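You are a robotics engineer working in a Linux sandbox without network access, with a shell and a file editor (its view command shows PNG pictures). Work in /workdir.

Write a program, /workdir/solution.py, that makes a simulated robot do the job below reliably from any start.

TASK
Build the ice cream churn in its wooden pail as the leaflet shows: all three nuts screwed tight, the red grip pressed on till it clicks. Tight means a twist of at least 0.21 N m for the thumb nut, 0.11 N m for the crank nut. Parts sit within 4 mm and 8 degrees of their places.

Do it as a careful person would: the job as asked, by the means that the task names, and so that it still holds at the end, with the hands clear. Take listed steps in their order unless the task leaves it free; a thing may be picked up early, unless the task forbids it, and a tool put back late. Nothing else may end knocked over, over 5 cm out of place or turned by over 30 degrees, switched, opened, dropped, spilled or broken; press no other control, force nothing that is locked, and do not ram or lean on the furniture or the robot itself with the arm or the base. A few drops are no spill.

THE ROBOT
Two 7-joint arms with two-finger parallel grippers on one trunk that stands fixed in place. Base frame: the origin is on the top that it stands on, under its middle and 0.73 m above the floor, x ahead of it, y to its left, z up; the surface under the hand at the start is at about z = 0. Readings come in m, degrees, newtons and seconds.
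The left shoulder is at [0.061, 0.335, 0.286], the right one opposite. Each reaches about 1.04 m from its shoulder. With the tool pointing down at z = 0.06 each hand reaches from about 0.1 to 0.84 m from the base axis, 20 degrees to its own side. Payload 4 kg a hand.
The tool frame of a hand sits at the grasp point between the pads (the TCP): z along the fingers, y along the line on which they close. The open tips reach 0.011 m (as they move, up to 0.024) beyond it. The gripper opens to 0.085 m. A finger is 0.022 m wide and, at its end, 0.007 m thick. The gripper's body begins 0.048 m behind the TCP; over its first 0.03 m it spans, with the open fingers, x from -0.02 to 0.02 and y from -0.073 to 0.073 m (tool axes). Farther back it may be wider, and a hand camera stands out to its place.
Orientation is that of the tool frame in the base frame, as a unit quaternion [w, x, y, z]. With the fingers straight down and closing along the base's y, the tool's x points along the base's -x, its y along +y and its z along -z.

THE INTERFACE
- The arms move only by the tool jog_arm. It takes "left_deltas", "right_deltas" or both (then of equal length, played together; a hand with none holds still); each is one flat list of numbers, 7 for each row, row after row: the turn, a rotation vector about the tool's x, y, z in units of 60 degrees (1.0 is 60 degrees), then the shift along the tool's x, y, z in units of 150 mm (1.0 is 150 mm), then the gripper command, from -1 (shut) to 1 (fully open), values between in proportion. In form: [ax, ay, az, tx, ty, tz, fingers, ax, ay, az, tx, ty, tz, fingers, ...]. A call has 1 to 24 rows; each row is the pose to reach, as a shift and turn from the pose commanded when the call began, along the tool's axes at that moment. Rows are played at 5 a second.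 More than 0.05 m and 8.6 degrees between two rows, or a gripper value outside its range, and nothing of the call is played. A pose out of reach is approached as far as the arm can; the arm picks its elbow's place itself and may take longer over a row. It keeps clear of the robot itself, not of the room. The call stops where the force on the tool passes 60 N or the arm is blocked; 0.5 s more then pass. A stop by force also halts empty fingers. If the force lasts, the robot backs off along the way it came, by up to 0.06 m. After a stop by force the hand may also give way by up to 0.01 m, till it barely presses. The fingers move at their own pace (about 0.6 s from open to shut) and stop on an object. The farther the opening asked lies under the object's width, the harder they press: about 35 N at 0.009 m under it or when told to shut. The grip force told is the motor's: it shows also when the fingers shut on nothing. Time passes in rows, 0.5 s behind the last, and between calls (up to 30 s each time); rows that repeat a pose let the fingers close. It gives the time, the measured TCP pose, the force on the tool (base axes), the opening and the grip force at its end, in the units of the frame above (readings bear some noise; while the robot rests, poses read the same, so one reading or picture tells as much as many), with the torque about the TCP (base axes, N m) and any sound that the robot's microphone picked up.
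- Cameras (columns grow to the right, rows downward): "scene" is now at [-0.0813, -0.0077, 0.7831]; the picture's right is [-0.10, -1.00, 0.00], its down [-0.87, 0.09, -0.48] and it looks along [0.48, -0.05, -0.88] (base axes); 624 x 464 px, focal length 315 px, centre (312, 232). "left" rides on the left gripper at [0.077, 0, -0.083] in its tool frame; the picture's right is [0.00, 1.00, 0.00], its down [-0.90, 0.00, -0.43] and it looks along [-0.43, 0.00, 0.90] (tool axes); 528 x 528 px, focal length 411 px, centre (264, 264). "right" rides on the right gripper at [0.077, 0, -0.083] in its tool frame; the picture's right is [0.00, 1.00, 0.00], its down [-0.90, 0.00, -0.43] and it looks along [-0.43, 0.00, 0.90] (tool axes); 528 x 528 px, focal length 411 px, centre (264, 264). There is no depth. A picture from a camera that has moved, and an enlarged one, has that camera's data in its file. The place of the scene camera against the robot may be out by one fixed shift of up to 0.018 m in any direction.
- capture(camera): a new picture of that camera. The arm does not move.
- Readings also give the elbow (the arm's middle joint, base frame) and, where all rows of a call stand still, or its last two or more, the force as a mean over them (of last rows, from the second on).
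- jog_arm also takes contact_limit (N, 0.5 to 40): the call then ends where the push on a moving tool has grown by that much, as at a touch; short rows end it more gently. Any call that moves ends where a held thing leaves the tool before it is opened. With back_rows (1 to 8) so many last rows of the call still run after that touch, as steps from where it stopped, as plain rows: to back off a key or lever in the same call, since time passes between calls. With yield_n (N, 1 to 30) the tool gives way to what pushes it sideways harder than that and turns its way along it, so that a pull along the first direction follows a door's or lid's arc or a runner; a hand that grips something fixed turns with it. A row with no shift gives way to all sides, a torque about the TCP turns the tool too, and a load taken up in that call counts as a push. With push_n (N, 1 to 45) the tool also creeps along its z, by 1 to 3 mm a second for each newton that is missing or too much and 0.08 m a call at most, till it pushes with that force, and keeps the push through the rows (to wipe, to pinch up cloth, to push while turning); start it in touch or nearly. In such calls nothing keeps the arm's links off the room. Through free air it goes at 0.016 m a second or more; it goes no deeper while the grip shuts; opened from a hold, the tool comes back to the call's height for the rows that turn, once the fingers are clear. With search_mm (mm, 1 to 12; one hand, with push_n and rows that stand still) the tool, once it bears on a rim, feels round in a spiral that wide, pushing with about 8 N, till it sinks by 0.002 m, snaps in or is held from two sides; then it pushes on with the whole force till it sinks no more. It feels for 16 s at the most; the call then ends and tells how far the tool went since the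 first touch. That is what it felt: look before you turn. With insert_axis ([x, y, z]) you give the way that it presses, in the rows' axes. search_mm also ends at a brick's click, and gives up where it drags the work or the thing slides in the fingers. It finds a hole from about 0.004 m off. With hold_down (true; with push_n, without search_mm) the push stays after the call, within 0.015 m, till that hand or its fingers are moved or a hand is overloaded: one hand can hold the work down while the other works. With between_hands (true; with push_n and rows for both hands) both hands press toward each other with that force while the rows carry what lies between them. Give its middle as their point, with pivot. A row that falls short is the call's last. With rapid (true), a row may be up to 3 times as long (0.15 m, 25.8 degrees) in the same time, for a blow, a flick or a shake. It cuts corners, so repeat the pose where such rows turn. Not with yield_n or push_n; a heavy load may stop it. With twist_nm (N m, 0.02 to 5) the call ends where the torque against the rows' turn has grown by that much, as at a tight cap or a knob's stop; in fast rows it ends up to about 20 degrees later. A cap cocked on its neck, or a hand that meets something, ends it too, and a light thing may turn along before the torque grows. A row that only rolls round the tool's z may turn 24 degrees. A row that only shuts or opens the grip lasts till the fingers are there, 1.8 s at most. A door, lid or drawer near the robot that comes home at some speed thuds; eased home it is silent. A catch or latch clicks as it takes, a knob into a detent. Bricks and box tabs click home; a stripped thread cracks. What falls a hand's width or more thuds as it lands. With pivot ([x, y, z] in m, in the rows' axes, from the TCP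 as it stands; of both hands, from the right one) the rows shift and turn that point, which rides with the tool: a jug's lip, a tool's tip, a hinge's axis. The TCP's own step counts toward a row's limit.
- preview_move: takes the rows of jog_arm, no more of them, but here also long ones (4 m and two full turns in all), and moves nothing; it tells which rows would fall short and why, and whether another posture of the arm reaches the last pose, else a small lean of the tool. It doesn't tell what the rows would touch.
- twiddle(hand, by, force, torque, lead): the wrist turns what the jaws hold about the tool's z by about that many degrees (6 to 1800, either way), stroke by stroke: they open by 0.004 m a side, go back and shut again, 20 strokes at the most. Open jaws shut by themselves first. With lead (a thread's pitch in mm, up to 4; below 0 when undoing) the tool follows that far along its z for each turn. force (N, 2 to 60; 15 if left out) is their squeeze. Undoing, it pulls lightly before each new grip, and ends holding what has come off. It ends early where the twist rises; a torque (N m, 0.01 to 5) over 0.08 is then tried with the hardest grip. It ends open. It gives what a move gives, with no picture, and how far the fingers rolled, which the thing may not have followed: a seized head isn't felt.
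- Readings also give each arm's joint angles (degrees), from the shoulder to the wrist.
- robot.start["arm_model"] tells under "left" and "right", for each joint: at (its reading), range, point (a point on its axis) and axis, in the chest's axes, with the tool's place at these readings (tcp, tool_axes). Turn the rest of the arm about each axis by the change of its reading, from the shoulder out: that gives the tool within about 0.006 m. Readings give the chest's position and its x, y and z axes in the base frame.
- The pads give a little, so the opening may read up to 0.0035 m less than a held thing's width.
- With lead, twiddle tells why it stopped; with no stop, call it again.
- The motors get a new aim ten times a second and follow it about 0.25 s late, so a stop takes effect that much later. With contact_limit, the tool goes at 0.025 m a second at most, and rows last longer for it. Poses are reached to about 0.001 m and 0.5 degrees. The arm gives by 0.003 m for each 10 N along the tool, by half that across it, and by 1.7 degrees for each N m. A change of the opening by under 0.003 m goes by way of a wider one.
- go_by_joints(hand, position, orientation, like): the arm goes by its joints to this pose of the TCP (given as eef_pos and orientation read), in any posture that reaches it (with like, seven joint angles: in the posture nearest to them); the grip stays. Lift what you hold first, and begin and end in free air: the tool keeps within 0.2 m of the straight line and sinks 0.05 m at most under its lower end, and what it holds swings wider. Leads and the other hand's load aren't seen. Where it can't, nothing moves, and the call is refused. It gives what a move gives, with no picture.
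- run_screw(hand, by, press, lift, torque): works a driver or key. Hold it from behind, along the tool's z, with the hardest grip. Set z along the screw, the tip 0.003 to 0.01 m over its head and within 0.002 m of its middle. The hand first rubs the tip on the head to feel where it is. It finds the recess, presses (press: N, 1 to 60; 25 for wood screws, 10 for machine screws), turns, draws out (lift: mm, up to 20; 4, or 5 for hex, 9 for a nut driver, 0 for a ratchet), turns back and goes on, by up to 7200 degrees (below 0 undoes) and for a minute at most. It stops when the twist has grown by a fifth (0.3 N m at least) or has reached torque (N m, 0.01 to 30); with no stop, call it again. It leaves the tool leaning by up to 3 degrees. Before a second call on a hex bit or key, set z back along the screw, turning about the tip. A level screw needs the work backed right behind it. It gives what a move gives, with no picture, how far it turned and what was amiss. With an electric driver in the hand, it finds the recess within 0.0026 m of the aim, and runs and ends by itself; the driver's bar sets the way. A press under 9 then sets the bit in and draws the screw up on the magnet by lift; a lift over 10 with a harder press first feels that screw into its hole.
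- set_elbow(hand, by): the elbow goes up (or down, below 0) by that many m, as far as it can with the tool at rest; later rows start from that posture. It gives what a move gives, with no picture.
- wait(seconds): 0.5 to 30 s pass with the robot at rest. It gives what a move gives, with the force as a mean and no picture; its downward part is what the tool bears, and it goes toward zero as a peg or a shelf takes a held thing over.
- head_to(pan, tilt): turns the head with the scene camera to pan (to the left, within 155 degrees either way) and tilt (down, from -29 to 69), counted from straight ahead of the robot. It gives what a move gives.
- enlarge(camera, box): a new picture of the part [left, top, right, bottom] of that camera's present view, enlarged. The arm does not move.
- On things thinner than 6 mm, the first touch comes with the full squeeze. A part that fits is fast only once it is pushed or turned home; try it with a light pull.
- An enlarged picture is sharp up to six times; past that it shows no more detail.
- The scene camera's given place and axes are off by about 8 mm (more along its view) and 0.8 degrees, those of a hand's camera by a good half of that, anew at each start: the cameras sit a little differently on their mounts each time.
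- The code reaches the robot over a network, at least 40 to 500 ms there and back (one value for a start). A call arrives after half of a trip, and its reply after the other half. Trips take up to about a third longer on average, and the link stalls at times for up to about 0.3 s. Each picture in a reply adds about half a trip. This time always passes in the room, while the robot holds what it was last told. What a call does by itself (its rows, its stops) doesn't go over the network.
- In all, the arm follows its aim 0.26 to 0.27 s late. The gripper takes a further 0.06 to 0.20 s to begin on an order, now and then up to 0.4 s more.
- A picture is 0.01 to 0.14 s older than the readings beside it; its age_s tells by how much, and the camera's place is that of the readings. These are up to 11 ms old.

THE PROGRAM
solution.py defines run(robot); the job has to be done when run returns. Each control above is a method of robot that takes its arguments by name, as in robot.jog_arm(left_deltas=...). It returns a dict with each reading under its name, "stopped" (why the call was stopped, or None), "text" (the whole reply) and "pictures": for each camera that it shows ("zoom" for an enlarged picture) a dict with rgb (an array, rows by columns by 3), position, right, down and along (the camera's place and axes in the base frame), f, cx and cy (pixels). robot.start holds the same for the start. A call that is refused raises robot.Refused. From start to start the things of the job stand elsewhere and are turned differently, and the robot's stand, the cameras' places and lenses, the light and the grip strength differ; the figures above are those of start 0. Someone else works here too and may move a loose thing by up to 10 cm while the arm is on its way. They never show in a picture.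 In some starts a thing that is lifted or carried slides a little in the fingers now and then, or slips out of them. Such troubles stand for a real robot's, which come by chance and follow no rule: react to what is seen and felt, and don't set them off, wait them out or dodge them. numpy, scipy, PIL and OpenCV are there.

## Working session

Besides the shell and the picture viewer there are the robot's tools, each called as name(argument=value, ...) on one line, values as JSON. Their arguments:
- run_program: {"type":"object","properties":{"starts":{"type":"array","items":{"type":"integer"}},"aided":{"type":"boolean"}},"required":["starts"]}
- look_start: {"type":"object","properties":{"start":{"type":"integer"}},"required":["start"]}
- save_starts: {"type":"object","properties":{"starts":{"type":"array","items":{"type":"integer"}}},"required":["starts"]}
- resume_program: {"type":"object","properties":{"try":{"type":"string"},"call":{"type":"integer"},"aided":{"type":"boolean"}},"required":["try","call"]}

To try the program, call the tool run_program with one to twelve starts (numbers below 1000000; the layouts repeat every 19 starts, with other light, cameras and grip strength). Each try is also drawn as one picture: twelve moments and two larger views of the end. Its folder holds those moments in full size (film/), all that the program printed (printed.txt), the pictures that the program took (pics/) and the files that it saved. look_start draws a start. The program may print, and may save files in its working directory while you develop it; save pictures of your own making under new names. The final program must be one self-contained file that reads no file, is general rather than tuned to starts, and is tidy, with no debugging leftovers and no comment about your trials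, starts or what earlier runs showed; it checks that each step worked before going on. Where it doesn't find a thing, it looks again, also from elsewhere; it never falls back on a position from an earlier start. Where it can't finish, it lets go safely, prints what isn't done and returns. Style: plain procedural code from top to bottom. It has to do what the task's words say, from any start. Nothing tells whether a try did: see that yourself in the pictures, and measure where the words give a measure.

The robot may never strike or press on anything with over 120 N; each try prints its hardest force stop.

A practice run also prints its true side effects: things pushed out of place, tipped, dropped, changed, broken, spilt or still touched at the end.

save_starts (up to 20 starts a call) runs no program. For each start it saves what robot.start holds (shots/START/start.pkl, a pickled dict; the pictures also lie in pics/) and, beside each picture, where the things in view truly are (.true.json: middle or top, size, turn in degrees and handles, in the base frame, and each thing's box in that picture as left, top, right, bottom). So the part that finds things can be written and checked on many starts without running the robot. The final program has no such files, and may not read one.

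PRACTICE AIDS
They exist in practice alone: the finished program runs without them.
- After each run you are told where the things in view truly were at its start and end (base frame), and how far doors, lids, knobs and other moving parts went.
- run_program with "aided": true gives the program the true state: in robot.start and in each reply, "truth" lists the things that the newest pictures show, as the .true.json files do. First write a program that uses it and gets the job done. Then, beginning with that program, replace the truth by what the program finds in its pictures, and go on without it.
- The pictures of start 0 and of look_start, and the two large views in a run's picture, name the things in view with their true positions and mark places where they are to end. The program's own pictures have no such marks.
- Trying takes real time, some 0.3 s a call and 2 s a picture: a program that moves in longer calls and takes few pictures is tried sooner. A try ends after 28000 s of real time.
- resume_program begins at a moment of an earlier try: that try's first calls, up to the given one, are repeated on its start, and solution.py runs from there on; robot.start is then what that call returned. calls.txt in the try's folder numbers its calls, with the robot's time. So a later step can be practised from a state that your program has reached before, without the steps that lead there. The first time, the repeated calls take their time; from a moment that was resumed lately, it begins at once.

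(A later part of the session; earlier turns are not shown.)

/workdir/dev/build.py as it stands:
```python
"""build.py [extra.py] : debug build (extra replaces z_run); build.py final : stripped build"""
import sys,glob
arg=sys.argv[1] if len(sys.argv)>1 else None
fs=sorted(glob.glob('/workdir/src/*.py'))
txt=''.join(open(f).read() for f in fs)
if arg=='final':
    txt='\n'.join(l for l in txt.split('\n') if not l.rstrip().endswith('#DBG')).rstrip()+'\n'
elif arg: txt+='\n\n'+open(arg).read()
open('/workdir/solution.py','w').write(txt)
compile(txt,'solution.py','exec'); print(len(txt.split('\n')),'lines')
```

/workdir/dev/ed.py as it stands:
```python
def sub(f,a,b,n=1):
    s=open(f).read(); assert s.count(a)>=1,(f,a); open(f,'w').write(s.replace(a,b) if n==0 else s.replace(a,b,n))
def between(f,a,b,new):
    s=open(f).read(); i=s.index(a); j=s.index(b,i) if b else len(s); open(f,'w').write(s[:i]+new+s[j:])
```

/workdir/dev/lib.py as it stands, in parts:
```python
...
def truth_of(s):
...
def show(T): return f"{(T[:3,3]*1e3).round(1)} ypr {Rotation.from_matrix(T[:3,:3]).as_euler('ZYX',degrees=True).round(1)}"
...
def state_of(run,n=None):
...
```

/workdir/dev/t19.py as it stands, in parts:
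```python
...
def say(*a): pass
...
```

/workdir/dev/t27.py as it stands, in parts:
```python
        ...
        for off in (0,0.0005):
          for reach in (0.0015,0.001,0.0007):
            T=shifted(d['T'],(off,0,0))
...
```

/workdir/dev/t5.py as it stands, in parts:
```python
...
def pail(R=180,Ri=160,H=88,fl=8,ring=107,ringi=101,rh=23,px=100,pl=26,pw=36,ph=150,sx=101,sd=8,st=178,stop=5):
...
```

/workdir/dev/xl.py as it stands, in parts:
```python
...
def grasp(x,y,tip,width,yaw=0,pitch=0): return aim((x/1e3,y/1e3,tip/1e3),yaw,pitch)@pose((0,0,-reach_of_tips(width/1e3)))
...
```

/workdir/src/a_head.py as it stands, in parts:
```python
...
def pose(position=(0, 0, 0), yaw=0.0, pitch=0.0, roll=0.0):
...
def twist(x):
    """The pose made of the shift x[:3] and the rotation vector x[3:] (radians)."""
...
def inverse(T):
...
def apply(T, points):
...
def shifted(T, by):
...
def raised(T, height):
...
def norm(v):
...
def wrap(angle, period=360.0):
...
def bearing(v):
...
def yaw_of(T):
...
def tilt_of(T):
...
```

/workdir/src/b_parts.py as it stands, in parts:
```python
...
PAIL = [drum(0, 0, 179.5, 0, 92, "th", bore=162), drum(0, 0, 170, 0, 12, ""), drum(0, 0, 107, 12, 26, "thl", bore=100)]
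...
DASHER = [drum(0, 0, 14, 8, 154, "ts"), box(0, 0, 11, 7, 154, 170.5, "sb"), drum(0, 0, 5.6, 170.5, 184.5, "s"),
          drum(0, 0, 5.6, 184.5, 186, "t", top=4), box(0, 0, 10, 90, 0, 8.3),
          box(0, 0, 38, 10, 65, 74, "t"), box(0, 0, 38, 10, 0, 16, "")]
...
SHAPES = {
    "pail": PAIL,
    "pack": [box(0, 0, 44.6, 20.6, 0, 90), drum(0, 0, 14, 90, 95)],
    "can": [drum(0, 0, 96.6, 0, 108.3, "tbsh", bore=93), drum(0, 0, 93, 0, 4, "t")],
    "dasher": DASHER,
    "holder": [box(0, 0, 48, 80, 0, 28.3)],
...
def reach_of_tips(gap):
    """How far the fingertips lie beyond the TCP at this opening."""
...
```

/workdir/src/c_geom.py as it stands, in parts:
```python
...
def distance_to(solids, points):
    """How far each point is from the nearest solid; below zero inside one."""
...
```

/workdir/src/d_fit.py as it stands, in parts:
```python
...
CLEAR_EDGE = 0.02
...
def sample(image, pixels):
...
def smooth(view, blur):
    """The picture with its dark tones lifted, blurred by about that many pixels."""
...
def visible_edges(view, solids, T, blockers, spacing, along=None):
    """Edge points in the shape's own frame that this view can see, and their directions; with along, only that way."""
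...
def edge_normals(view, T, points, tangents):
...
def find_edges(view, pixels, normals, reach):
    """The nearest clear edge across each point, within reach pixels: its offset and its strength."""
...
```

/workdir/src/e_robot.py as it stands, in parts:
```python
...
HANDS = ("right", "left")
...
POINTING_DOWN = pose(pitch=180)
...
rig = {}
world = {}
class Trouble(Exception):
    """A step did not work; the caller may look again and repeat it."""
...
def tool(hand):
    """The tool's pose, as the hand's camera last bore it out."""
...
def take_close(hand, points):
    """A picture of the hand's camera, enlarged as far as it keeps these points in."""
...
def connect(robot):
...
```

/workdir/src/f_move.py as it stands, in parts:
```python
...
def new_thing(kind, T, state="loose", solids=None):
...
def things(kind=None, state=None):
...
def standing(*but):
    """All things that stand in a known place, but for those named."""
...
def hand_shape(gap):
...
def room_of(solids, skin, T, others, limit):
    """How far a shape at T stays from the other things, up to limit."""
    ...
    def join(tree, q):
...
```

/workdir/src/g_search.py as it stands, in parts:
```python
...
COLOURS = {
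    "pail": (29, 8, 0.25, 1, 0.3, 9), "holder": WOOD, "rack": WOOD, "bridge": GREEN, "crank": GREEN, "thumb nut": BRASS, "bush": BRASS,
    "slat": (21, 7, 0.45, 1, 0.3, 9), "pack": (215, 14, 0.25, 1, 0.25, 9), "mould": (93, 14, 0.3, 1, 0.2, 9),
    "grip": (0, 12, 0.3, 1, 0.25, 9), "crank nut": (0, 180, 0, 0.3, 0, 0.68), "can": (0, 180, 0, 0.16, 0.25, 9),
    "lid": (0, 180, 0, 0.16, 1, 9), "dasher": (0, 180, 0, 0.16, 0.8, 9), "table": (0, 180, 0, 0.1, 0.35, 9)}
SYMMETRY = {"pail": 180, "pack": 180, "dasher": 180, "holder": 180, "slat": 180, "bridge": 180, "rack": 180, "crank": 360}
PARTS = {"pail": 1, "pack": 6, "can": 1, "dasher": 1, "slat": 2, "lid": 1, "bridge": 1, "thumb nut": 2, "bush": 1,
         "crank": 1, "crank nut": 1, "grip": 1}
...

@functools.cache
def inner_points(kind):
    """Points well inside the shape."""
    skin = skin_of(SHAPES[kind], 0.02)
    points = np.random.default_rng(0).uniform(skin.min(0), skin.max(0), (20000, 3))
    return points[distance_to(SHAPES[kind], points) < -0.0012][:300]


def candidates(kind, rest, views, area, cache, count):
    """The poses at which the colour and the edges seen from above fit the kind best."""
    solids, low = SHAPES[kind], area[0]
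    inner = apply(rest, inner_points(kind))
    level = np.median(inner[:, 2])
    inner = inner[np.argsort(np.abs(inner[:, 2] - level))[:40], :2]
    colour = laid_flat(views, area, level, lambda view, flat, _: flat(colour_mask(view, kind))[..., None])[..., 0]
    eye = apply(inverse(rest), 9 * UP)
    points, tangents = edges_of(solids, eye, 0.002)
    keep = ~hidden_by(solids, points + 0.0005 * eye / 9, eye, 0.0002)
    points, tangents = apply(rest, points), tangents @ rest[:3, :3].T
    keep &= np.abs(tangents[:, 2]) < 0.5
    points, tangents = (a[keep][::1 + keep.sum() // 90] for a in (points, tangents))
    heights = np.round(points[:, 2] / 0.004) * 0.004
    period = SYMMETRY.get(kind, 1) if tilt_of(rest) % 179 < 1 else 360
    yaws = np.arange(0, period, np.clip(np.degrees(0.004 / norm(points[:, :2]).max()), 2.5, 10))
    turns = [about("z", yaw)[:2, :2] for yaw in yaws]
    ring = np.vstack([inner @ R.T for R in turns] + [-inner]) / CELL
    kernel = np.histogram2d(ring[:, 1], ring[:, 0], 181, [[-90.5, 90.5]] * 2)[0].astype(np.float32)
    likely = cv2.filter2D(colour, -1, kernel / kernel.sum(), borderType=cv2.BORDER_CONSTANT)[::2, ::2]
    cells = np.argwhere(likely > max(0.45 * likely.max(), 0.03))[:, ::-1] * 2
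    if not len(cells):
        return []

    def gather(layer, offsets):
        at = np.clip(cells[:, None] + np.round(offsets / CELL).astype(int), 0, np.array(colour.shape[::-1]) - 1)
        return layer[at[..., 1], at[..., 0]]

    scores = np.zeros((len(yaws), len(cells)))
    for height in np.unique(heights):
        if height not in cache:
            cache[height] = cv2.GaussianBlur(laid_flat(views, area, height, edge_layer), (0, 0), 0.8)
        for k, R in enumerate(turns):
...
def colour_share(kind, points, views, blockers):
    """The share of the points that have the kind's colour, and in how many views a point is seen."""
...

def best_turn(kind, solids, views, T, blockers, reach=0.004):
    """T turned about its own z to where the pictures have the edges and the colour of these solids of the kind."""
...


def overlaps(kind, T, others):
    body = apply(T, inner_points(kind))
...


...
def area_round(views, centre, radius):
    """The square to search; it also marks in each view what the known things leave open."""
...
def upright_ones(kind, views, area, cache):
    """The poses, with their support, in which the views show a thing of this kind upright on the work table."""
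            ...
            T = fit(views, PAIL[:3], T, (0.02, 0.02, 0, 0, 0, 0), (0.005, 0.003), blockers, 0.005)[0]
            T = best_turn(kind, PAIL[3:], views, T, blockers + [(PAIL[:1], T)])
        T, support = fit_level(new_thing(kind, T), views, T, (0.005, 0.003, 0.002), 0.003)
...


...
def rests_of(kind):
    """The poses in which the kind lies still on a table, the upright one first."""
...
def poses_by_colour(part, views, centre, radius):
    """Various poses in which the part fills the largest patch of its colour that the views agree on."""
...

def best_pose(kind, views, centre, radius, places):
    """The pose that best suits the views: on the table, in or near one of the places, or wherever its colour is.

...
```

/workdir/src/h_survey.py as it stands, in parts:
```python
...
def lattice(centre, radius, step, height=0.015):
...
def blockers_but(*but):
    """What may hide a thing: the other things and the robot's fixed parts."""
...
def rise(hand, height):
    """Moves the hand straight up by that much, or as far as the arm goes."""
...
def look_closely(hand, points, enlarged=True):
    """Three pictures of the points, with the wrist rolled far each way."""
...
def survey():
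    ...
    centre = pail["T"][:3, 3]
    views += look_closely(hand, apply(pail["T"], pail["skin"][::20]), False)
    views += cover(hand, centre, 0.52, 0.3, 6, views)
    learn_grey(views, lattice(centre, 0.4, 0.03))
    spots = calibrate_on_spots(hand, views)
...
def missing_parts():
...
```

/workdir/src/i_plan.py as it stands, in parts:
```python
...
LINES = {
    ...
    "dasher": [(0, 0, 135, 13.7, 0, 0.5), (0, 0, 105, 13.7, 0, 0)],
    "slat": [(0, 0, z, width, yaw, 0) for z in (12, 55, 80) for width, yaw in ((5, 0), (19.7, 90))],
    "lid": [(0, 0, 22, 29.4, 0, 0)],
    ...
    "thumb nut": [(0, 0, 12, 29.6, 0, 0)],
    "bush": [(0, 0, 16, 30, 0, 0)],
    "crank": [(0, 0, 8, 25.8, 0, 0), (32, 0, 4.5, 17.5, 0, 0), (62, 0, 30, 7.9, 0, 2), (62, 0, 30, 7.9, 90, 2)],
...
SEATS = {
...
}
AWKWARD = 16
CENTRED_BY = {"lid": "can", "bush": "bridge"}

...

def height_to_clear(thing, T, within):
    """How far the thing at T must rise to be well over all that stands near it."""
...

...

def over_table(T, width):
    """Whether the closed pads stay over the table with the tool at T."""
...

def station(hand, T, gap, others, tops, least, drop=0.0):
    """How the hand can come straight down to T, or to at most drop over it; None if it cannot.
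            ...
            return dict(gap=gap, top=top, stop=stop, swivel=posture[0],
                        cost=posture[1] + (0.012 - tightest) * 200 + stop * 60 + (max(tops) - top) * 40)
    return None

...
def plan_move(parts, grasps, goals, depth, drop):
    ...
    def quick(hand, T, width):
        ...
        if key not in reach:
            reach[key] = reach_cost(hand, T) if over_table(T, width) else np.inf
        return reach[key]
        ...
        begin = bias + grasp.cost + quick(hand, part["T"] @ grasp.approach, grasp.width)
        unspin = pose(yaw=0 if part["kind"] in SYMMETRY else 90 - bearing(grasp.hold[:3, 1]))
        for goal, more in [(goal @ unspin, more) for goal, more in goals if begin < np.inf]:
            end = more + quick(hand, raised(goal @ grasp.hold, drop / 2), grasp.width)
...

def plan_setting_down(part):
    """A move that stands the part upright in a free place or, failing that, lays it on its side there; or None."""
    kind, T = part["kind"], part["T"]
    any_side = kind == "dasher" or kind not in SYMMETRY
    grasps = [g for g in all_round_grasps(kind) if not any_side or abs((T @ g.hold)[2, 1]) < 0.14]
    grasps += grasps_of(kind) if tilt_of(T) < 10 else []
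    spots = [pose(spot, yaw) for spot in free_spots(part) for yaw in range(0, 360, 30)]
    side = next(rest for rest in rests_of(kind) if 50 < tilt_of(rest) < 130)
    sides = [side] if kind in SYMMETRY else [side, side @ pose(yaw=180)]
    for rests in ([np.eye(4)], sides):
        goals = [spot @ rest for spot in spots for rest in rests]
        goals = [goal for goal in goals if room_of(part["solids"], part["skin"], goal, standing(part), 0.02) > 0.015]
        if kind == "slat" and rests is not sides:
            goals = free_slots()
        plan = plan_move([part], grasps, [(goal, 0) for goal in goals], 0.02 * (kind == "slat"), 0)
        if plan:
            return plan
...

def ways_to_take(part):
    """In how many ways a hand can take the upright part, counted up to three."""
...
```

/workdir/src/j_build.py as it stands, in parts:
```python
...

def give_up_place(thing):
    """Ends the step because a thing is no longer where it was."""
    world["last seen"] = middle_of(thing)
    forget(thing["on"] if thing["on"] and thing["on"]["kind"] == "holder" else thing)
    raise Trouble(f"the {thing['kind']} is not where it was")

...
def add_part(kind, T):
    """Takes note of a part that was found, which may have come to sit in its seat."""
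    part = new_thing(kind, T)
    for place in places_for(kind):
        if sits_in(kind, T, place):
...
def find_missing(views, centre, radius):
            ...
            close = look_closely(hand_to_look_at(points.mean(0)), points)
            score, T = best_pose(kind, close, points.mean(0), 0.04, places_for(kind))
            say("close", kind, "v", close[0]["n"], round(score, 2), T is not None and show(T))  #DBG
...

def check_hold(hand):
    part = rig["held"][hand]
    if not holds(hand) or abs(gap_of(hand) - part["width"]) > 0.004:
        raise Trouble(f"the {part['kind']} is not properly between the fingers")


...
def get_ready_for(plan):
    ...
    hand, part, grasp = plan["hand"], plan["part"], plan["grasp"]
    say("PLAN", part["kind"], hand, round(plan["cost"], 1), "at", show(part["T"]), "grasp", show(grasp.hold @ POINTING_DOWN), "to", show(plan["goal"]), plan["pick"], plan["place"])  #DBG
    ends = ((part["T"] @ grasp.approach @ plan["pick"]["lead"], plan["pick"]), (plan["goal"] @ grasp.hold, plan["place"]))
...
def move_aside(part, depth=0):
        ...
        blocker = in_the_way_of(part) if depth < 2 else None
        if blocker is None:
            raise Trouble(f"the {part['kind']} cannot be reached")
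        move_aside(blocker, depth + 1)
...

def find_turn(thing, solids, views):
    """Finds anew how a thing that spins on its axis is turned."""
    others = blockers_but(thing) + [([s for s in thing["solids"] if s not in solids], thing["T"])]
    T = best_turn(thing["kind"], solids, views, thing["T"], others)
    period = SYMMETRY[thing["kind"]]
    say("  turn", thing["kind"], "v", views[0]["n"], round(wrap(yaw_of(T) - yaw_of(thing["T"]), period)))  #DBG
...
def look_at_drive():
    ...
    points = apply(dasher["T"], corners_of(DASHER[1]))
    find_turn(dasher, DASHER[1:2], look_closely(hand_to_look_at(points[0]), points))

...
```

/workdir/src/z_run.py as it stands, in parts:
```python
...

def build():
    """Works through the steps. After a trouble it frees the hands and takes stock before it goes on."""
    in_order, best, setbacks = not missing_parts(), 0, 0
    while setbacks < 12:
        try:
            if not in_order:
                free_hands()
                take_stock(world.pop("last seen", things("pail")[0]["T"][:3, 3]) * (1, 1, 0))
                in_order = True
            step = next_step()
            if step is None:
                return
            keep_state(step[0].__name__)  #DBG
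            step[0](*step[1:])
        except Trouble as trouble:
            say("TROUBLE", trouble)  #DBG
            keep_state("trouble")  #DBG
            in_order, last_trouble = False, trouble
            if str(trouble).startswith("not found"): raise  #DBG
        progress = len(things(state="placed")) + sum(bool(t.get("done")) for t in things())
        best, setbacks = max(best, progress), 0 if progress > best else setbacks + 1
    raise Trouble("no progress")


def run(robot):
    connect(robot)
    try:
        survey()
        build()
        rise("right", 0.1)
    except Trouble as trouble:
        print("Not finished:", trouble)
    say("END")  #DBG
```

View /workdir/view/a.png

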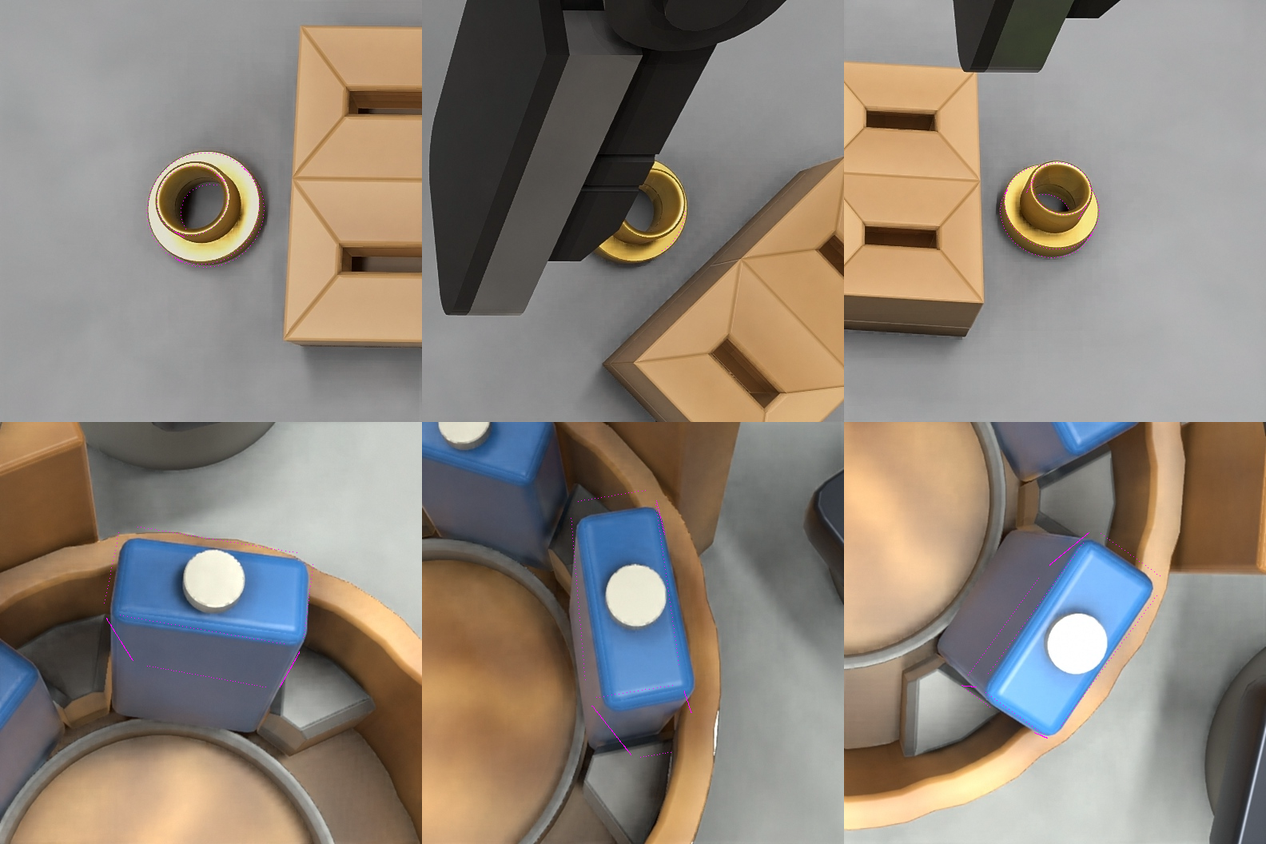

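```bash
cd /workdir; cp -r src src_bak3; cat > /tmp/e.py <<'E'
exec(open('/workdir/dev/ed.py').read())
between('src/g_search.py','def best_pose',None,'''def judged(part, views, T, fitting):
    """Fits the part from the pose T. Returns a score up to 1, lower where nothing shows the part, and the pose."""
    kind = part["kind"]
    T, support = fitting(part, views, T, (0.006, 0.003, 0.002, 0.0012), max(0.002, part["size"] / 20))
    if apply(T, part["skin"])[:, 2].min() < -0.003 or overlaps(kind, T, standing()):
        return 0.0, T
    colour, seen = colour_share(kind, apply(T, inner_points(kind)[:80]), views, blockers_but())
    score = support * min(1, colour + 0.25) * min(1, 0.4 + seen) - 0.05 * (fitting is fit_freely)
    if kind == "pack":
        cap = colour_share("cap", apply(T, lattice((0, 0), 0.004, 0.004, 0.093)), views, blockers_but())
        score -= 0.2 * (1 - cap[0]) * min(1, cap[1]) + 0.2 * (tilt_of(T) > 135)
    TEST.setdefault('props', []).append((round(score, 2), fitting.__name__, show(T), round(support, 2), round(colour, 2), round(seen, 2)))  #DBG
    return score, T


def best_pose(kind, views, centre, radius, places, hints=()):
    """The pose that best suits the views: on the table, in or over one of the places, or wherever its colour is.

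    Returns a score up to 1 and the pose.
    """
    part, dice = new_thing(kind, np.eye(4)), rig["dice"]
    area, cache = area_round(views, centre, radius), {}
    places = [T for T in places if norm(T[:2, 3] - centre[:2]) < radius + part["size"]]
    level = [T for rest in rests_of(kind) for _, T in candidates(kind, rest, views, area, cache, 2)] + places
    found = [judged(part, views, T, fit_level) for T in level] + [(0.0, None)]
    if max(score for score, _ in found) > 0.9:
        return max(found, key=lambda entry: entry[0])

    def jiggled(T, size):
        middle = pose(part["middle"])
        return T @ middle @ twist(dice.normal(0, (size,) * 3 + (min(size / part["size"], 0.2),) * 3)) @ inverse(middle)

    free = [jiggled(raised(T, height), 0.004) for T in places for height in np.linspace(0, SEATS[kind].first, 24 // len(places))]
    free += poses_by_colour(part, views, centre, radius) if COLOURS[kind][1] < 180 or kind == "crank nut" else []
    found += [judged(part, views, T, fit_freely) for T in free + list(hints)]
    for k in range(36):
        found.sort(key=lambda entry: -entry[0])
        score, T = found[k % 3 * (len(found) > 3)]
        if 0.3 < score < 0.88:
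            flip = pose(part["middle"], roll=180 * (k < 3)) @ pose(-part["middle"])
            found.append(judged(part, views, jiggled(T @ flip, 0.004), fit_freely))
    return max(found, key=lambda entry: entry[0])
''')
sub('src/g_search.py','''"table": (0, 180, 0, 0.1, 0.35, 9)}''','''"table": (0, 180, 0, 0.1, 0.35, 9),
    "cap": (0, 180, 0, 0.25, 1.1, 9)}''')
sub('src/j_build.py','''best_pose(kind, close, points.mean(0), 0.04, places_for(kind))''','''best_pose(kind, close, points.mean(0), 0.04, places_for(kind), [T])''')
between('src/i_plan.py','@functools.cache\ndef all_round_grasps','def height_to_clear','''@functools.cache
def pad_contacts(kind):
    """For each way to turn the hand on a part: the fingertips' pose, the width, a cost, and the square millimetres
    of the part that lie between the pads for each of PAD_SHIFTS."""
    contacts = []
    grid = np.stack(np.meshgrid(np.arange(-21, 21) + 0.5, 0, np.arange(-80, 20) / 2 + 0.25, indexing="ij"), -1) / 1e3
    for line, flip, pitch in itertools.product(LINES[kind], (0, 180), range(0, 360, 15)):
        *point, width = np.array(line[:4]) / 1e3
        tips, touch = pose(point, line[4] + flip, pitch) @ POINTING_DOWN, []
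        for side in (-1, 1):
            points = apply(tips, grid.reshape(-1, 3) + (0, side * max(width / 2 - 0.0012, 0), 0))
            inside = (distance_to(SHAPES[kind], points) < 0.0005).reshape(42, 100)
            touch.append(np.lib.stride_tricks.sliding_window_view(inside, (22, 60)).sum((2, 3)).ravel() / 2)
        contacts.append((tips, width, line[5], np.min(touch, axis=0)))
    return contacts


def unspin(kind, G):
    """The turn of a round part about its axis that brings the line on which the pads close along y."""
    return pose(yaw=0 if kind in SYMMETRY else 90 - bearing(G[:3, 1]))


def grasps_between(part, rest):
    """The ways to hold the part as it lies and to set it down in that rest, with much of it between the pads."""
    kind, grasps, alone = part["kind"], {}, [new_thing(part["kind"], np.eye(4))]
    for (tips, width, cost, touch), spin in itertools.product(pad_contacts(kind), turns_of(kind)):
        G, back = pose(yaw=spin) @ tips, pose((0, 0, -reach_of_tips(width)))
        ends = part["T"] @ G, rest @ unspin(kind, G) @ G
        if max(T[2, 2] for T in ends) > 0.1 or len(turns_of(kind)) > 2 and abs(ends[0][2, 1]) > 0.14:
            continue
        clear = np.min([pads_height(T @ back, width) + PAD_SHIFTS @ T[2, :3] for T in ends], axis=0) > 0.0003
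        merit = touch * clear - 20 * norm(PAD_SHIFTS)
        for deepest in (0.01, 0.002, -0.005):
            best = np.argmax(merit * (PAD_SHIFTS[:, 2] <= deepest))
            H = G @ pose(PAD_SHIFTS[best]) @ back
            if merit[best] >= 10 and room_of(*hand_shape(openings(width)[1]), H, alone, 0.01) > 0.001:
                grasps[key_of(H)] = Grasp(H, H, width, openings(width), 30 / np.sqrt(touch[best]) + cost)
    return list(grasps.values())


''')
between('src/i_plan.py','def over_table','def station','''def pads_height(T, width):
    """How high the lowest corner of the closed pads is with the tool at T."""
    return apply(T, (0, 0, reach_of_tips(width)))[2] - np.abs(T[2, :2]) @ (0.011, width / 2 + 0.007)


''')
sub('src/i_plan.py','if over_table(T, width) else','if pads_height(T, width) > 0.0002 else')
sub('src/i_plan.py','''        unspin = pose(yaw=0 if part["kind"] in SYMMETRY else 90 - bearing(grasp.hold[:3, 1]))
        for goal, more in [(goal @ unspin, more) for goal, more in goals if begin < np.inf]:''','''        spin = unspin(part["kind"], grasp.hold)
        for goal, more in [(goal @ spin, more) for goal, more in goals if begin < np.inf]:''')
sub('src/i_plan.py','AWKWARD = 16\n','''PAD_SHIFTS = np.array([(x, 0, z / 2) for x in range(-10, 11) for z in range(-20, 21)]) / 1e3
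AWKWARD = 16
''')
sub('src/i_plan.py','''"bush": [(0, 0, 16, 30, 0, 0)],''','''"bush": [(0, 0, 16, 30, 0, 0), (0, 0, 3, 18, 0, 0.5)],''')
sub('src/i_plan.py','+ stop * 60 + (max(tops) - top) * 40)','''+ (max(tops) - top) * 40
                        + stop * 60 + max(stop - 0.011, 0) * 1000)''')
between('src/i_plan.py','def plan_setting_down','def ways_to_take','''def plan_setting_down(part):
    """A move that stands the part upright in a free place or, failing that, lays it on its side there; or None."""
    kind, spots = part["kind"], [pose(spot, yaw) for spot in free_spots(part) for yaw in range(0, 360, 30)]
    side = next(rest for rest in rests_of(kind) if 50 < tilt_of(rest) < 130)
    for rest in (np.eye(4), side, side @ pose(yaw=180)):
        in_holder = kind == "slat" and tilt_of(rest) < 1
        goals = [spot @ rest for spot in spots]
        goals = [goal for goal in goals if room_of(part["solids"], part["skin"], goal, standing(part), 0.02) > 0.015]
        grasps = grasps_between(part, rest) + (grasps_of(kind) if max(tilt_of(part["T"]), tilt_of(rest)) < 10 else [])
        plan = plan_move([part], grasps, [(goal, 0) for goal in (free_slots() if in_holder else goals)], 0.02 * in_holder, 0)
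        if plan:
            return plan
    return None


''')
sub('src/j_build.py','''    part = new_thing(kind, T)
    for place''','''    part = new_thing(kind, T if kind in SYMMETRY else T @ pose(yaw=bearing(T[2, :2].round(6))))
    for place''')
E
python3 /tmp/e.py; rm -f view/a.png; python3 dev/t28.py
cat > dev/t29.py <<'E'
exec(open('/workdir/dev/lib.py').read())
for run,n,kind in (('034_start52',441,'bush'),('034_start56',208,'slat'),('034_start56',228,'slat')):
    state_of(run,n); part=[t for t in things(kind,'loose') if tilt_of(t['T'])>10][0]
    if kind=='bush': part['T']=pose((0.4073,0.2869,0.019),roll=180)
    for step in range(2):
        t=time.time(); p=plan_setting_down(part)
        print(run,show(part['T']),round(time.time()-t),'s',p and (p['hand'],round(p['cost'],1),round(p['grasp'].cost,1),p['grasp'].width,'pick',show(part['T']@p['grasp'].hold@POINTING_DOWN),'goal',show(p['goal']),'tool',show(p['goal']@p['grasp'].hold@POINTING_DOWN)))
        if not p or tilt_of(p['goal'])<1: break
        part['T']=p['goal']
E
python3 dev/t29.py
```

```text
[([0.407, 0.288, 0.01], [0.03, 0.03, 0.019], 180, [0.0, 0.019])]
0.93 [407.3 286.9  19. ] ypr [ 70.   0. 180.] 1
   0.93 fit_level [407.3 286.9  19. ] ypr [ 70.   0. 180.] 0.93 0.86 2.0
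   0.56 fit_level [418.7 290.6  14.8] ypr [-162.4   90.     0. ] 0.62 0.65 2.0
   0.55 fit_level [397.4 287.6   8.1] ypr [-2.1 65.2 -0. ] 0.62 0.63 2.02
   0.52 fit_level [408.7 287.3   0. ] ypr [0. 0. 0.] 0.55 0.7 2.14
[([0.129, -0.029, 0.073], [0.046, 0.022, 0.095], 5, [0.024, 0.121])]
0.61 [132.8 -31.5  26. ] ypr [-113.7   -1.1    5.3] 9
   0.61 fit_freely [132.8 -31.5  26. ] ypr [-113.7   -1.1    5.3] 0.96 0.44 3.0
   0.61 fit_freely [133.  -31.6  25.9] ypr [-114.1   -1.1    5.3] 0.97 0.43 3.0
   0.61 fit_freely [133.1 -31.6  25.8] ypr [-114.2   -1.1    5.4] 0.97 0.43 3.0
   0.61 fit_freely [133.1 -31.6  25.8] ypr [-114.2   -1.1    5.4] 0.97 0.43 3.0
   0.6 fit_freely [133.1 -31.6  25.7] ypr [-114.2   -1.1    5.4] 0.96 0.43 3.0
   0.6 fit_freely [133.1 -31.7  25.8] ypr [-114.3   -1.1    5.4] 0.96 0.43 3.0
   0.6 fit_freely [133.  -31.6  25.8] ypr [-114.1   -1.1    5.4] 0.96 0.43 3.0
   0.6 fit_freely [133.1 -31.6  25.7] ypr [-114.2   -1.1    5.4] 0.96 0.43 3.0
034_start52 [407.3 286.9  19. ] ypr [  0.   0. 180.] 9 s ('right', np.float64(13.6), np.float64(3.8), np.float64(0.018), 'pick', '[387.3 281.5  26.8] ypr [ 15. -45.  -0.]', 'goal', '[ 374.6 -273.9    8.1] ypr [122.5  61.2  29.2]', 'tool', '[ 374.6 -289.6   23.6] ypr [-90.   69.8   0. ]')
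034_start52 [ 374.6 -273.9    8.1] ypr [122.5  61.2  29.2] 2 s ('right', np.float64(6.3), np.float64(2.4), np.float64(0.018), 'pick', '[ 374.6 -259.2   30.6] ypr [-90.   -5.2   0. ]', 'goal', '[299.6 290.5   0. ] ypr [45.  0.  0.]', 'tool', '[287.3 283.4  22.8] ypr [-150.   60.    0.]')
034_start56 [ 493.  -439.6    2.1] ypr [152.   0.  90.] 2 s ('right', np.float64(4.6), np.float64(3.2), np.float64(0.0197), 'pick', '[ 498.6 -429.    24.8] ypr [-118.   -0.    0.]', 'goal', '[ 398.2 -299.7    2.1] ypr [90.  0. 90.]', 'tool', '[ 410.2 -299.7   24.8] ypr [180.  -0.   0.]')
034_start56 [ 398.2 -299.7    2.1] ypr [90.  0. 90.] 1 s ('right', np.float64(13.0), np.float64(4.8), np.float64(0.0197), 'pick', '[ 453.5 -299.7   26.5] ypr [180. -15.   0.]', 'goal', '[ 542.4 -235.1    8. ] ypr [-3.  0.  0.]', 'tool', '[ 543.7 -210.7   63.3] ypr [87. 75. -0.]')
034_start56 [ 536.3 -358.1    2.1] ypr [-29.4   0.   90. ] 1 s ('right', np.float64(11.8), np.float64(6.4), np.float64(0.0197), 'pick', '[ 504.6 -414.4   26.8] ypr [-119.4   30.    -0. ]', 'goal', '[ 542.1 -234.9    8. ] ypr [-2.3  0.   0. ]', 'tool', '[ 543.1 -210.2   72.6] ypr [-92.3 -60.    0. ]')
```

```bash
cd /workdir; cat > /tmp/e.py <<'E'
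exec(open('/workdir/dev/ed.py').read())
sub('src/g_search.py','min(1, colour + 0.25)','min(1, 0.15 + 1.5 * colour)')
sub('src/i_plan.py','for z in (12, 55, 80)','for z in (12, 45, 65, 82)')
between('src/g_search.py','def best_turn','def overlaps','''def edges_agree(view, T, points, tangents, reach):
    """From 0 to 1 for each edge point: whether the picture has a clear edge there that runs the same way."""
    pixels, normals, size = edge_normals(view, T, points, tangents)
    span = max(reach / np.median(size), 1.5)
    offset, strength = find_edges(view, pixels, normals, span)
    image, at = smooth(view, max(span / 6, 0.4 * view["zoom"], 0.7))[0], pixels + offset[:, None] * normals
    across, along = (norm(sample(image, at + way) - sample(image, at - way)) for way in (normals, normals[:, ::-1] * (1, -1)))
    return np.minimum(strength / CLEAR_EDGE, 1) * np.exp(-2 * (offset / span) ** 2) * (along < 0.25 * across)


def best_turn(kind, solids, views, T, blockers, reach, trust=0.0):
    """T turned about its own z to where the pictures have the edges and the colour of these solids of the kind.

    Another turn than T's own has to do better by the share trust.
    """
    yaws, scores = np.arange(0, SYMMETRY[kind], 3), []
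    inner = inner_points(kind)[distance_to(solids, inner_points(kind)) < 0]
    for yaw in yaws:
        turned, hits = T @ pose(yaw=yaw), [np.zeros(20)]
        for view in views:
            points, tangents = visible_edges(view, solids, turned, blockers, reach)
            hits += [edges_agree(view, turned, points, tangents, reach)] if len(points) else []
        colour = 1 if kind == "dasher" else colour_share(kind, apply(turned, inner), views, blockers)[0]
        scores.append(np.concatenate(hits).mean() * (0.1 + colour) * (1 + trust * (yaw == 0)))
    TEST['turns'] = np.c_[yaws, scores]  #DBG
    return T @ pose(yaw=yaws[np.argmax(scores)])


''')
sub('src/g_search.py','blockers + [(PAIL[:1], T)])','blockers + [(PAIL[:1], T)], 0.004)')
E
python3 /tmp/e.py; sed -i 's/for reach in (0.0015,0.001,0.0007)/for reach in (0.0015,0.001)/; s/    for m in re.finditer(\(.*\),L):/    for m in [m for m in re.finditer(\1,L) if int(m[2])<440 or int(m[2])>760]:/' dev/t27.py; python3 dev/t27.py; grep -l "survey\|upright_ones" dev/t*.py; cat dev/t24.py | head -20
```

```text
030_start31 [333] 0 prior -153 truth [27.0]
   0 0.0015 0.0 0.35 0.34
   0 0.001 -60.0 0.35 0.31
   0.0005 0.0015 63.0 0.28 0.28
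   0.0005 0.001 -60.0 0.3 0.29
032_start31 [391] 3 prior -155 truth [25.0]
   0 0.0015 0.0 0.34 0.32
   0 0.001 -63.0 0.33 0.33
   0.0005 0.0015 -60.0 0.3 0.29
   0.0005 0.001 -63.0 0.33 0.29
033_start55 [434] -57 prior -128 truth [-128.0]
   0 0.0015 3.0 0.59 0.33
   0 0.001 3.0 0.64 0.36
   0.0005 0.0015 3.0 0.47 0.31
   0.0005 0.001 6.0 0.46 0.31
034_start20 [426, 428, 430] -66 prior -141 truth [38.0]
   0 0.0015 0.0 0.52 0.33
   0 0.001 0.0 0.53 0.34
   0.0005 0.0015 -3.0 0.45 0.31
   0.0005 0.001 6.0 0.41 0.28
034_start20 [765, 767, 769] 90 prior 129 truth [40.0]
   0 0.0015 -87.0 0.54 0.34
   0 0.001 -87.0 0.46 0.31
   0.0005 0.0015 -90.0 0.58 0.35
   0.0005 0.001 -90.0 0.55 0.31
034_start20 [787, 789, 791] -57 prior -140 truth [40.0]
   0 0.0015 -3.0 0.46 0.33
   0 0.001 3.0 0.5 0.36
   0.0005 0.0015 3.0 0.38 0.26
   0.0005 0.001 -3.0 0.35 0.29
dev/t11.py
dev/t12.py
dev/t13.py
dev/t19.py
exec(open('/workdir/dev/lib.py').read())
ims=[]
for r,kind,p in (('033_start45','thumb nut',(-0.013,-0.189)),('033_start48','crank nut',(0.437000,-0.136131))):
    start_of(int(r[-2:])); vs=views_of(r)
    if p is None:
        p=[t['centre'][:2] for v in vs for t in (v['truth'] or []) if t['name']=='crank nut'][:1]; print(p); p=p[0]
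    for v in vs: v['pose']=v['given']@inverse(vs[-1]['given'])@vs[-1]['pose']
    world['things']=[new_thing(k,T,s,so) for k,s,T,so in vs[-1]['things']]
    learn_grey(vs[:14],lattice(things('pail')[0]['T'][:3,3],0.4,0.03))
    P=np.array([[*p,0.01]]); n=0
    for v in vs:
        u,d=project(v,P)
        if in_frame(v,u)[0] and d[0]>0:
            x,y=u[0].astype(int); im=np.pad(v['rgb'],((40,40),(40,40),(0,0)))[y:y+80,x:x+80]
            m=np.pad(colour_mask(v,kind),40)[y:y+80,x:x+80]
            im=cv2.resize(np.hstack([im,np.dstack([m*255]*3).astype(np.uint8)]),None,fx=1.5,fy=1.5); cv2.putText(im,f"{v['n']} {unhidden(v,P,blockers_but())[0]}",(2,14),0,0.5,(255,0,0),1); ims.append(im)
    TEST['props']=[]; find([kind],vs,np.array([*p,0]),0.1)
    for k,T,*a in TEST['props']: print(k,T[:2,3].round(3),np.round(a,2))
mont(ims,'/workdir/view/a.png',5,0,1)
```

```bash
cd /workdir; cat > /tmp/e.py <<'E'
exec(open('/workdir/dev/ed.py').read())
f='src/j_build.py'
sub(f,'def find_turn(thing, solids, views):','def find_turn(thing, solids, views, reach=0.004):')
sub(f,'views, thing["T"], others)\n','views, thing["T"], others, reach, 0.15)\n')
sub(f,'''    find_turn(dasher, DASHER[1:2], look_closely(hand_to_look_at(points[0]), points))''','''    views = look_closely(hand_to_look_at(points[0]), points)
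    refit(dasher, views, (0.002, 0.001))
    find_turn(dasher, DASHER[1:2], views, 0.0015)''')
sub(f,'''        check_hold(hand)
        if (tool(hand) - T)[2, 3] > seat.last / 2 and attempt >= 2:''','''        check_hold(hand)
        if norm(plan["grasp"].hold[:2, 3]) > 0.03 and kind == "crank":
            fit_in_hand(hand, take_close(hand, outline_of(part, goal())))
            T = shifted(target(at["stop"]), aside)
        if (tool(hand) - T)[2, 3] > seat.last / 2 and attempt >= 2:''')
sub(f,'''        if blocker is None:
            raise Trouble(f"the {part['kind']} cannot be reached")''','''        if blocker is None:
            give_up_place(part, "cannot be reached")''')
sub(f,'''def give_up_place(thing):
    """Ends the step because a thing is no longer where it was."""''','''def give_up_place(thing, why="is not where it was"):
    """Ends the step, and has the thing looked for anew."""''')
sub(f,'''raise Trouble(f"the {thing['kind']} is not where it was")''','''raise Trouble(f"the {thing['kind']} {why}")''')
sub(f,'''plan["pick"], plan["place"])  #DBG''','''*[(round(a["gap"] * 1e3), round(a["top"] * 1e3), round(a["stop"] * 1e3), a["swivel"], round(float(a["cost"]), 1)) for a in (plan["pick"], plan["place"])])  #DBG''')
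between('src/z_run.py','def build',None,'''def build():
    """Works through the steps. After a trouble it frees the hands and takes stock before it goes on."""
    in_order, best, setbacks = not missing_parts(), 0, 0
    while True:
        try:
            if not in_order:
                free_hands()
                take_stock(world.pop("last seen", things("pail")[0]["T"][:3, 3]) * (1, 1, 0))
                in_order = True
            step = next_step()
            if step is None:
                return
            keep_state(step[0].__name__)  #DBG
            step[0](*step[1:])
        except Trouble as trouble:
            say("TROUBLE", trouble)  #DBG
            keep_state("trouble")  #DBG
            in_order = False
            if str(trouble).startswith("not found"): raise  #DBG
            if setbacks >= 4 or rig["now"]["time"] > 2800: raise  #DBG
            if setbacks >= 12:
                raise
        progress = len(things(state="placed")) + sum(bool(t.get("done")) for t in things())
        best, setbacks = max(best, progress), 0 if progress > best else setbacks + 1
        if setbacks >= 9: raise Trouble("no progress")  #DBG
        if setbacks > 20:
            raise Trouble("the work does not get on")


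def left_to_do():
    steps = [f"{kind} not in place" for kind in PARTS if len(things(kind, "placed")) < PARTS[kind]]
    steps += [f"{kind} not tight" for kind in NUTS if sum(bool(t.get("done")) for t in things(kind)) < PARTS[kind]]
    return steps + ([] if world["clicked"] else ["grip not pressed on"])


def clear_hands():
    """Sets down what the hands hold and takes them up, away from the work."""
    try:
        free_hands()
        for hand in HANDS:
            rise(hand, 0.36 - tool(hand)[2, 3])
    except Trouble as trouble:
        print("The hands are not clear:", trouble)


def run(robot):
    connect(robot)
    try:
        survey()
        build()
        print("The churn is built.")
    except Trouble as trouble:
        print(f"Not finished ({trouble}):", ", ".join(left_to_do()))
    clear_hands()
    say("END")  #DBG
''')
E
python3 /tmp/e.py; python3 dev/build.py; cat dev/t19.py | head -30
```

```text
2357 lines
"re-run find_all on saved surveys, store in states/N.pkl"
exec(open('/workdir/dev/t16.py').read().split("if __name__")[0])
def say(*a): pass
os.makedirs('/workdir/states',exist_ok=True)
for d in sys.argv[1:]:
    s=restore(d); TEST['props']=[]; vs=world['views']; c=things('pail')[0]['T'][:3,3]; t0=time.time()
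    fixed=things('leaflet')+things('wall'); world['things']=things('pail')
    find_all(vs,c,0.6); world['things']+=fixed
    print(d,'missing',missing_parts(),{k:len(things(k)) for k in ('holder','rack','mould','leaflet')},round(time.time()-t0),[(p[0],np.round(p[3:],2).tolist()) for k in ('rack','holder') for p in sorted([p for p in TEST['props'] if p[0]==k],key=lambda p:-p[3])[:1]],flush=True)
    pickle.dump(({k:v for k,v in rig.items() if k not in ('robot','shapes','lens')},dict(world,views=[])),open(f'/workdir/states/{s%19}.pkl','wb'))
```

```bash
cd /workdir; cat > dev/t30.py <<'E'
exec(open('/workdir/dev/lib.py').read())
def say(*a): pass
done=set()
for d in sorted(glob.glob('/workdir/runs/0[23]*'),reverse=True):
    run=os.path.basename(d); s=int(run.split('start')[1])
    ss=sorted(glob.glob(d+'/s0*.pkl'))
    if s%19 in done or not ss: continue
    try: state_of(run,int(ss[0][-8:-4]))
    except Exception as e: continue
    vs=world['views'][:5]
    if not vs: continue
    for v in vs: v['rgb']=cv2.imdecode(v['rgb'],1) if v['rgb'].ndim<3 else v['rgb']
    done.add(s%19); P=things('pail')[0]['T']; world['things']=[]
    f=upright_ones('pail',vs,area_round(vs,P[:3,3],0.3),{})
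    if f:
        sup,_,T=max(f,key=lambda e:e[0]); S=TEST['turns']; k=S[:,1].argmax(); far=np.abs(wrap(S[:,0]-S[k,0],180))>15
        print(run,round(sup,2),round(wrap(yaw_of(T)-yaw_of(P),180),1),round(S[far,1].max()/S[k,1],2),end=' | ')
    else: print(run,'none',end=' | ')
E
python3 dev/t30.py
```

```text
027_start9 0.98 -0.1 0.32 | 027_start6 0.98 -0.0 0.67 | 027_start17 0.98 -0.0 0.37 | 027_start16 0.98 0.0 0.64 | 027_start15 0.97 -0.0 0.5 | 027_start14 0.98 0.0 0.54 | 027_start11 0.97 -0.0 0.57 | 027_start10 0.98 -0.0 0.55 | 026_start8 0.96 -0.1 0.37 | 026_start7 0.97 -0.0 0.61 | 026_start5 0.97 -0.1 0.58 | 026_start4 0.99 -18.6 0.64 | 026_start3 0.97 -0.1 0.55 | 026_start2 0.96 -0.0 0.96 | 026_start18 0.97 0.1 0.35 | 026_start12 0.98 0.1 0.61 | 026_start1 0.99 0.1 0.65 | 026_start0 0.99 0.0 0.64 | 
```

```bash
cd /workdir; cat > /tmp/e.py <<'E'
exec(open('/workdir/dev/ed.py').read())
sub('src/h_survey.py','''    views += look_closely(hand, apply(pail["T"], pail["skin"][::20]), False)
''','''    views += look_closely(hand, apply(pail["T"], pail["skin"][::20]), False)
    find_turn(pail, PAIL[3:], views[-3:])
''')
E
python3 /tmp/e.py; python3 - <<'E'
exec(open('/workdir/dev/lib.py').read())
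state_of('026_start4'); print(show(things('pail')[0]['T']),[show(T) for k,T in truth_of(4) if k=='pail'])
E
python3 dev/build.py
```

```text
[189.5 -53.9   0. ] ypr [26.5  0.   0. ] ['[189. -55.   0.] ypr [8. 0. 0.]']
2358 lines
```

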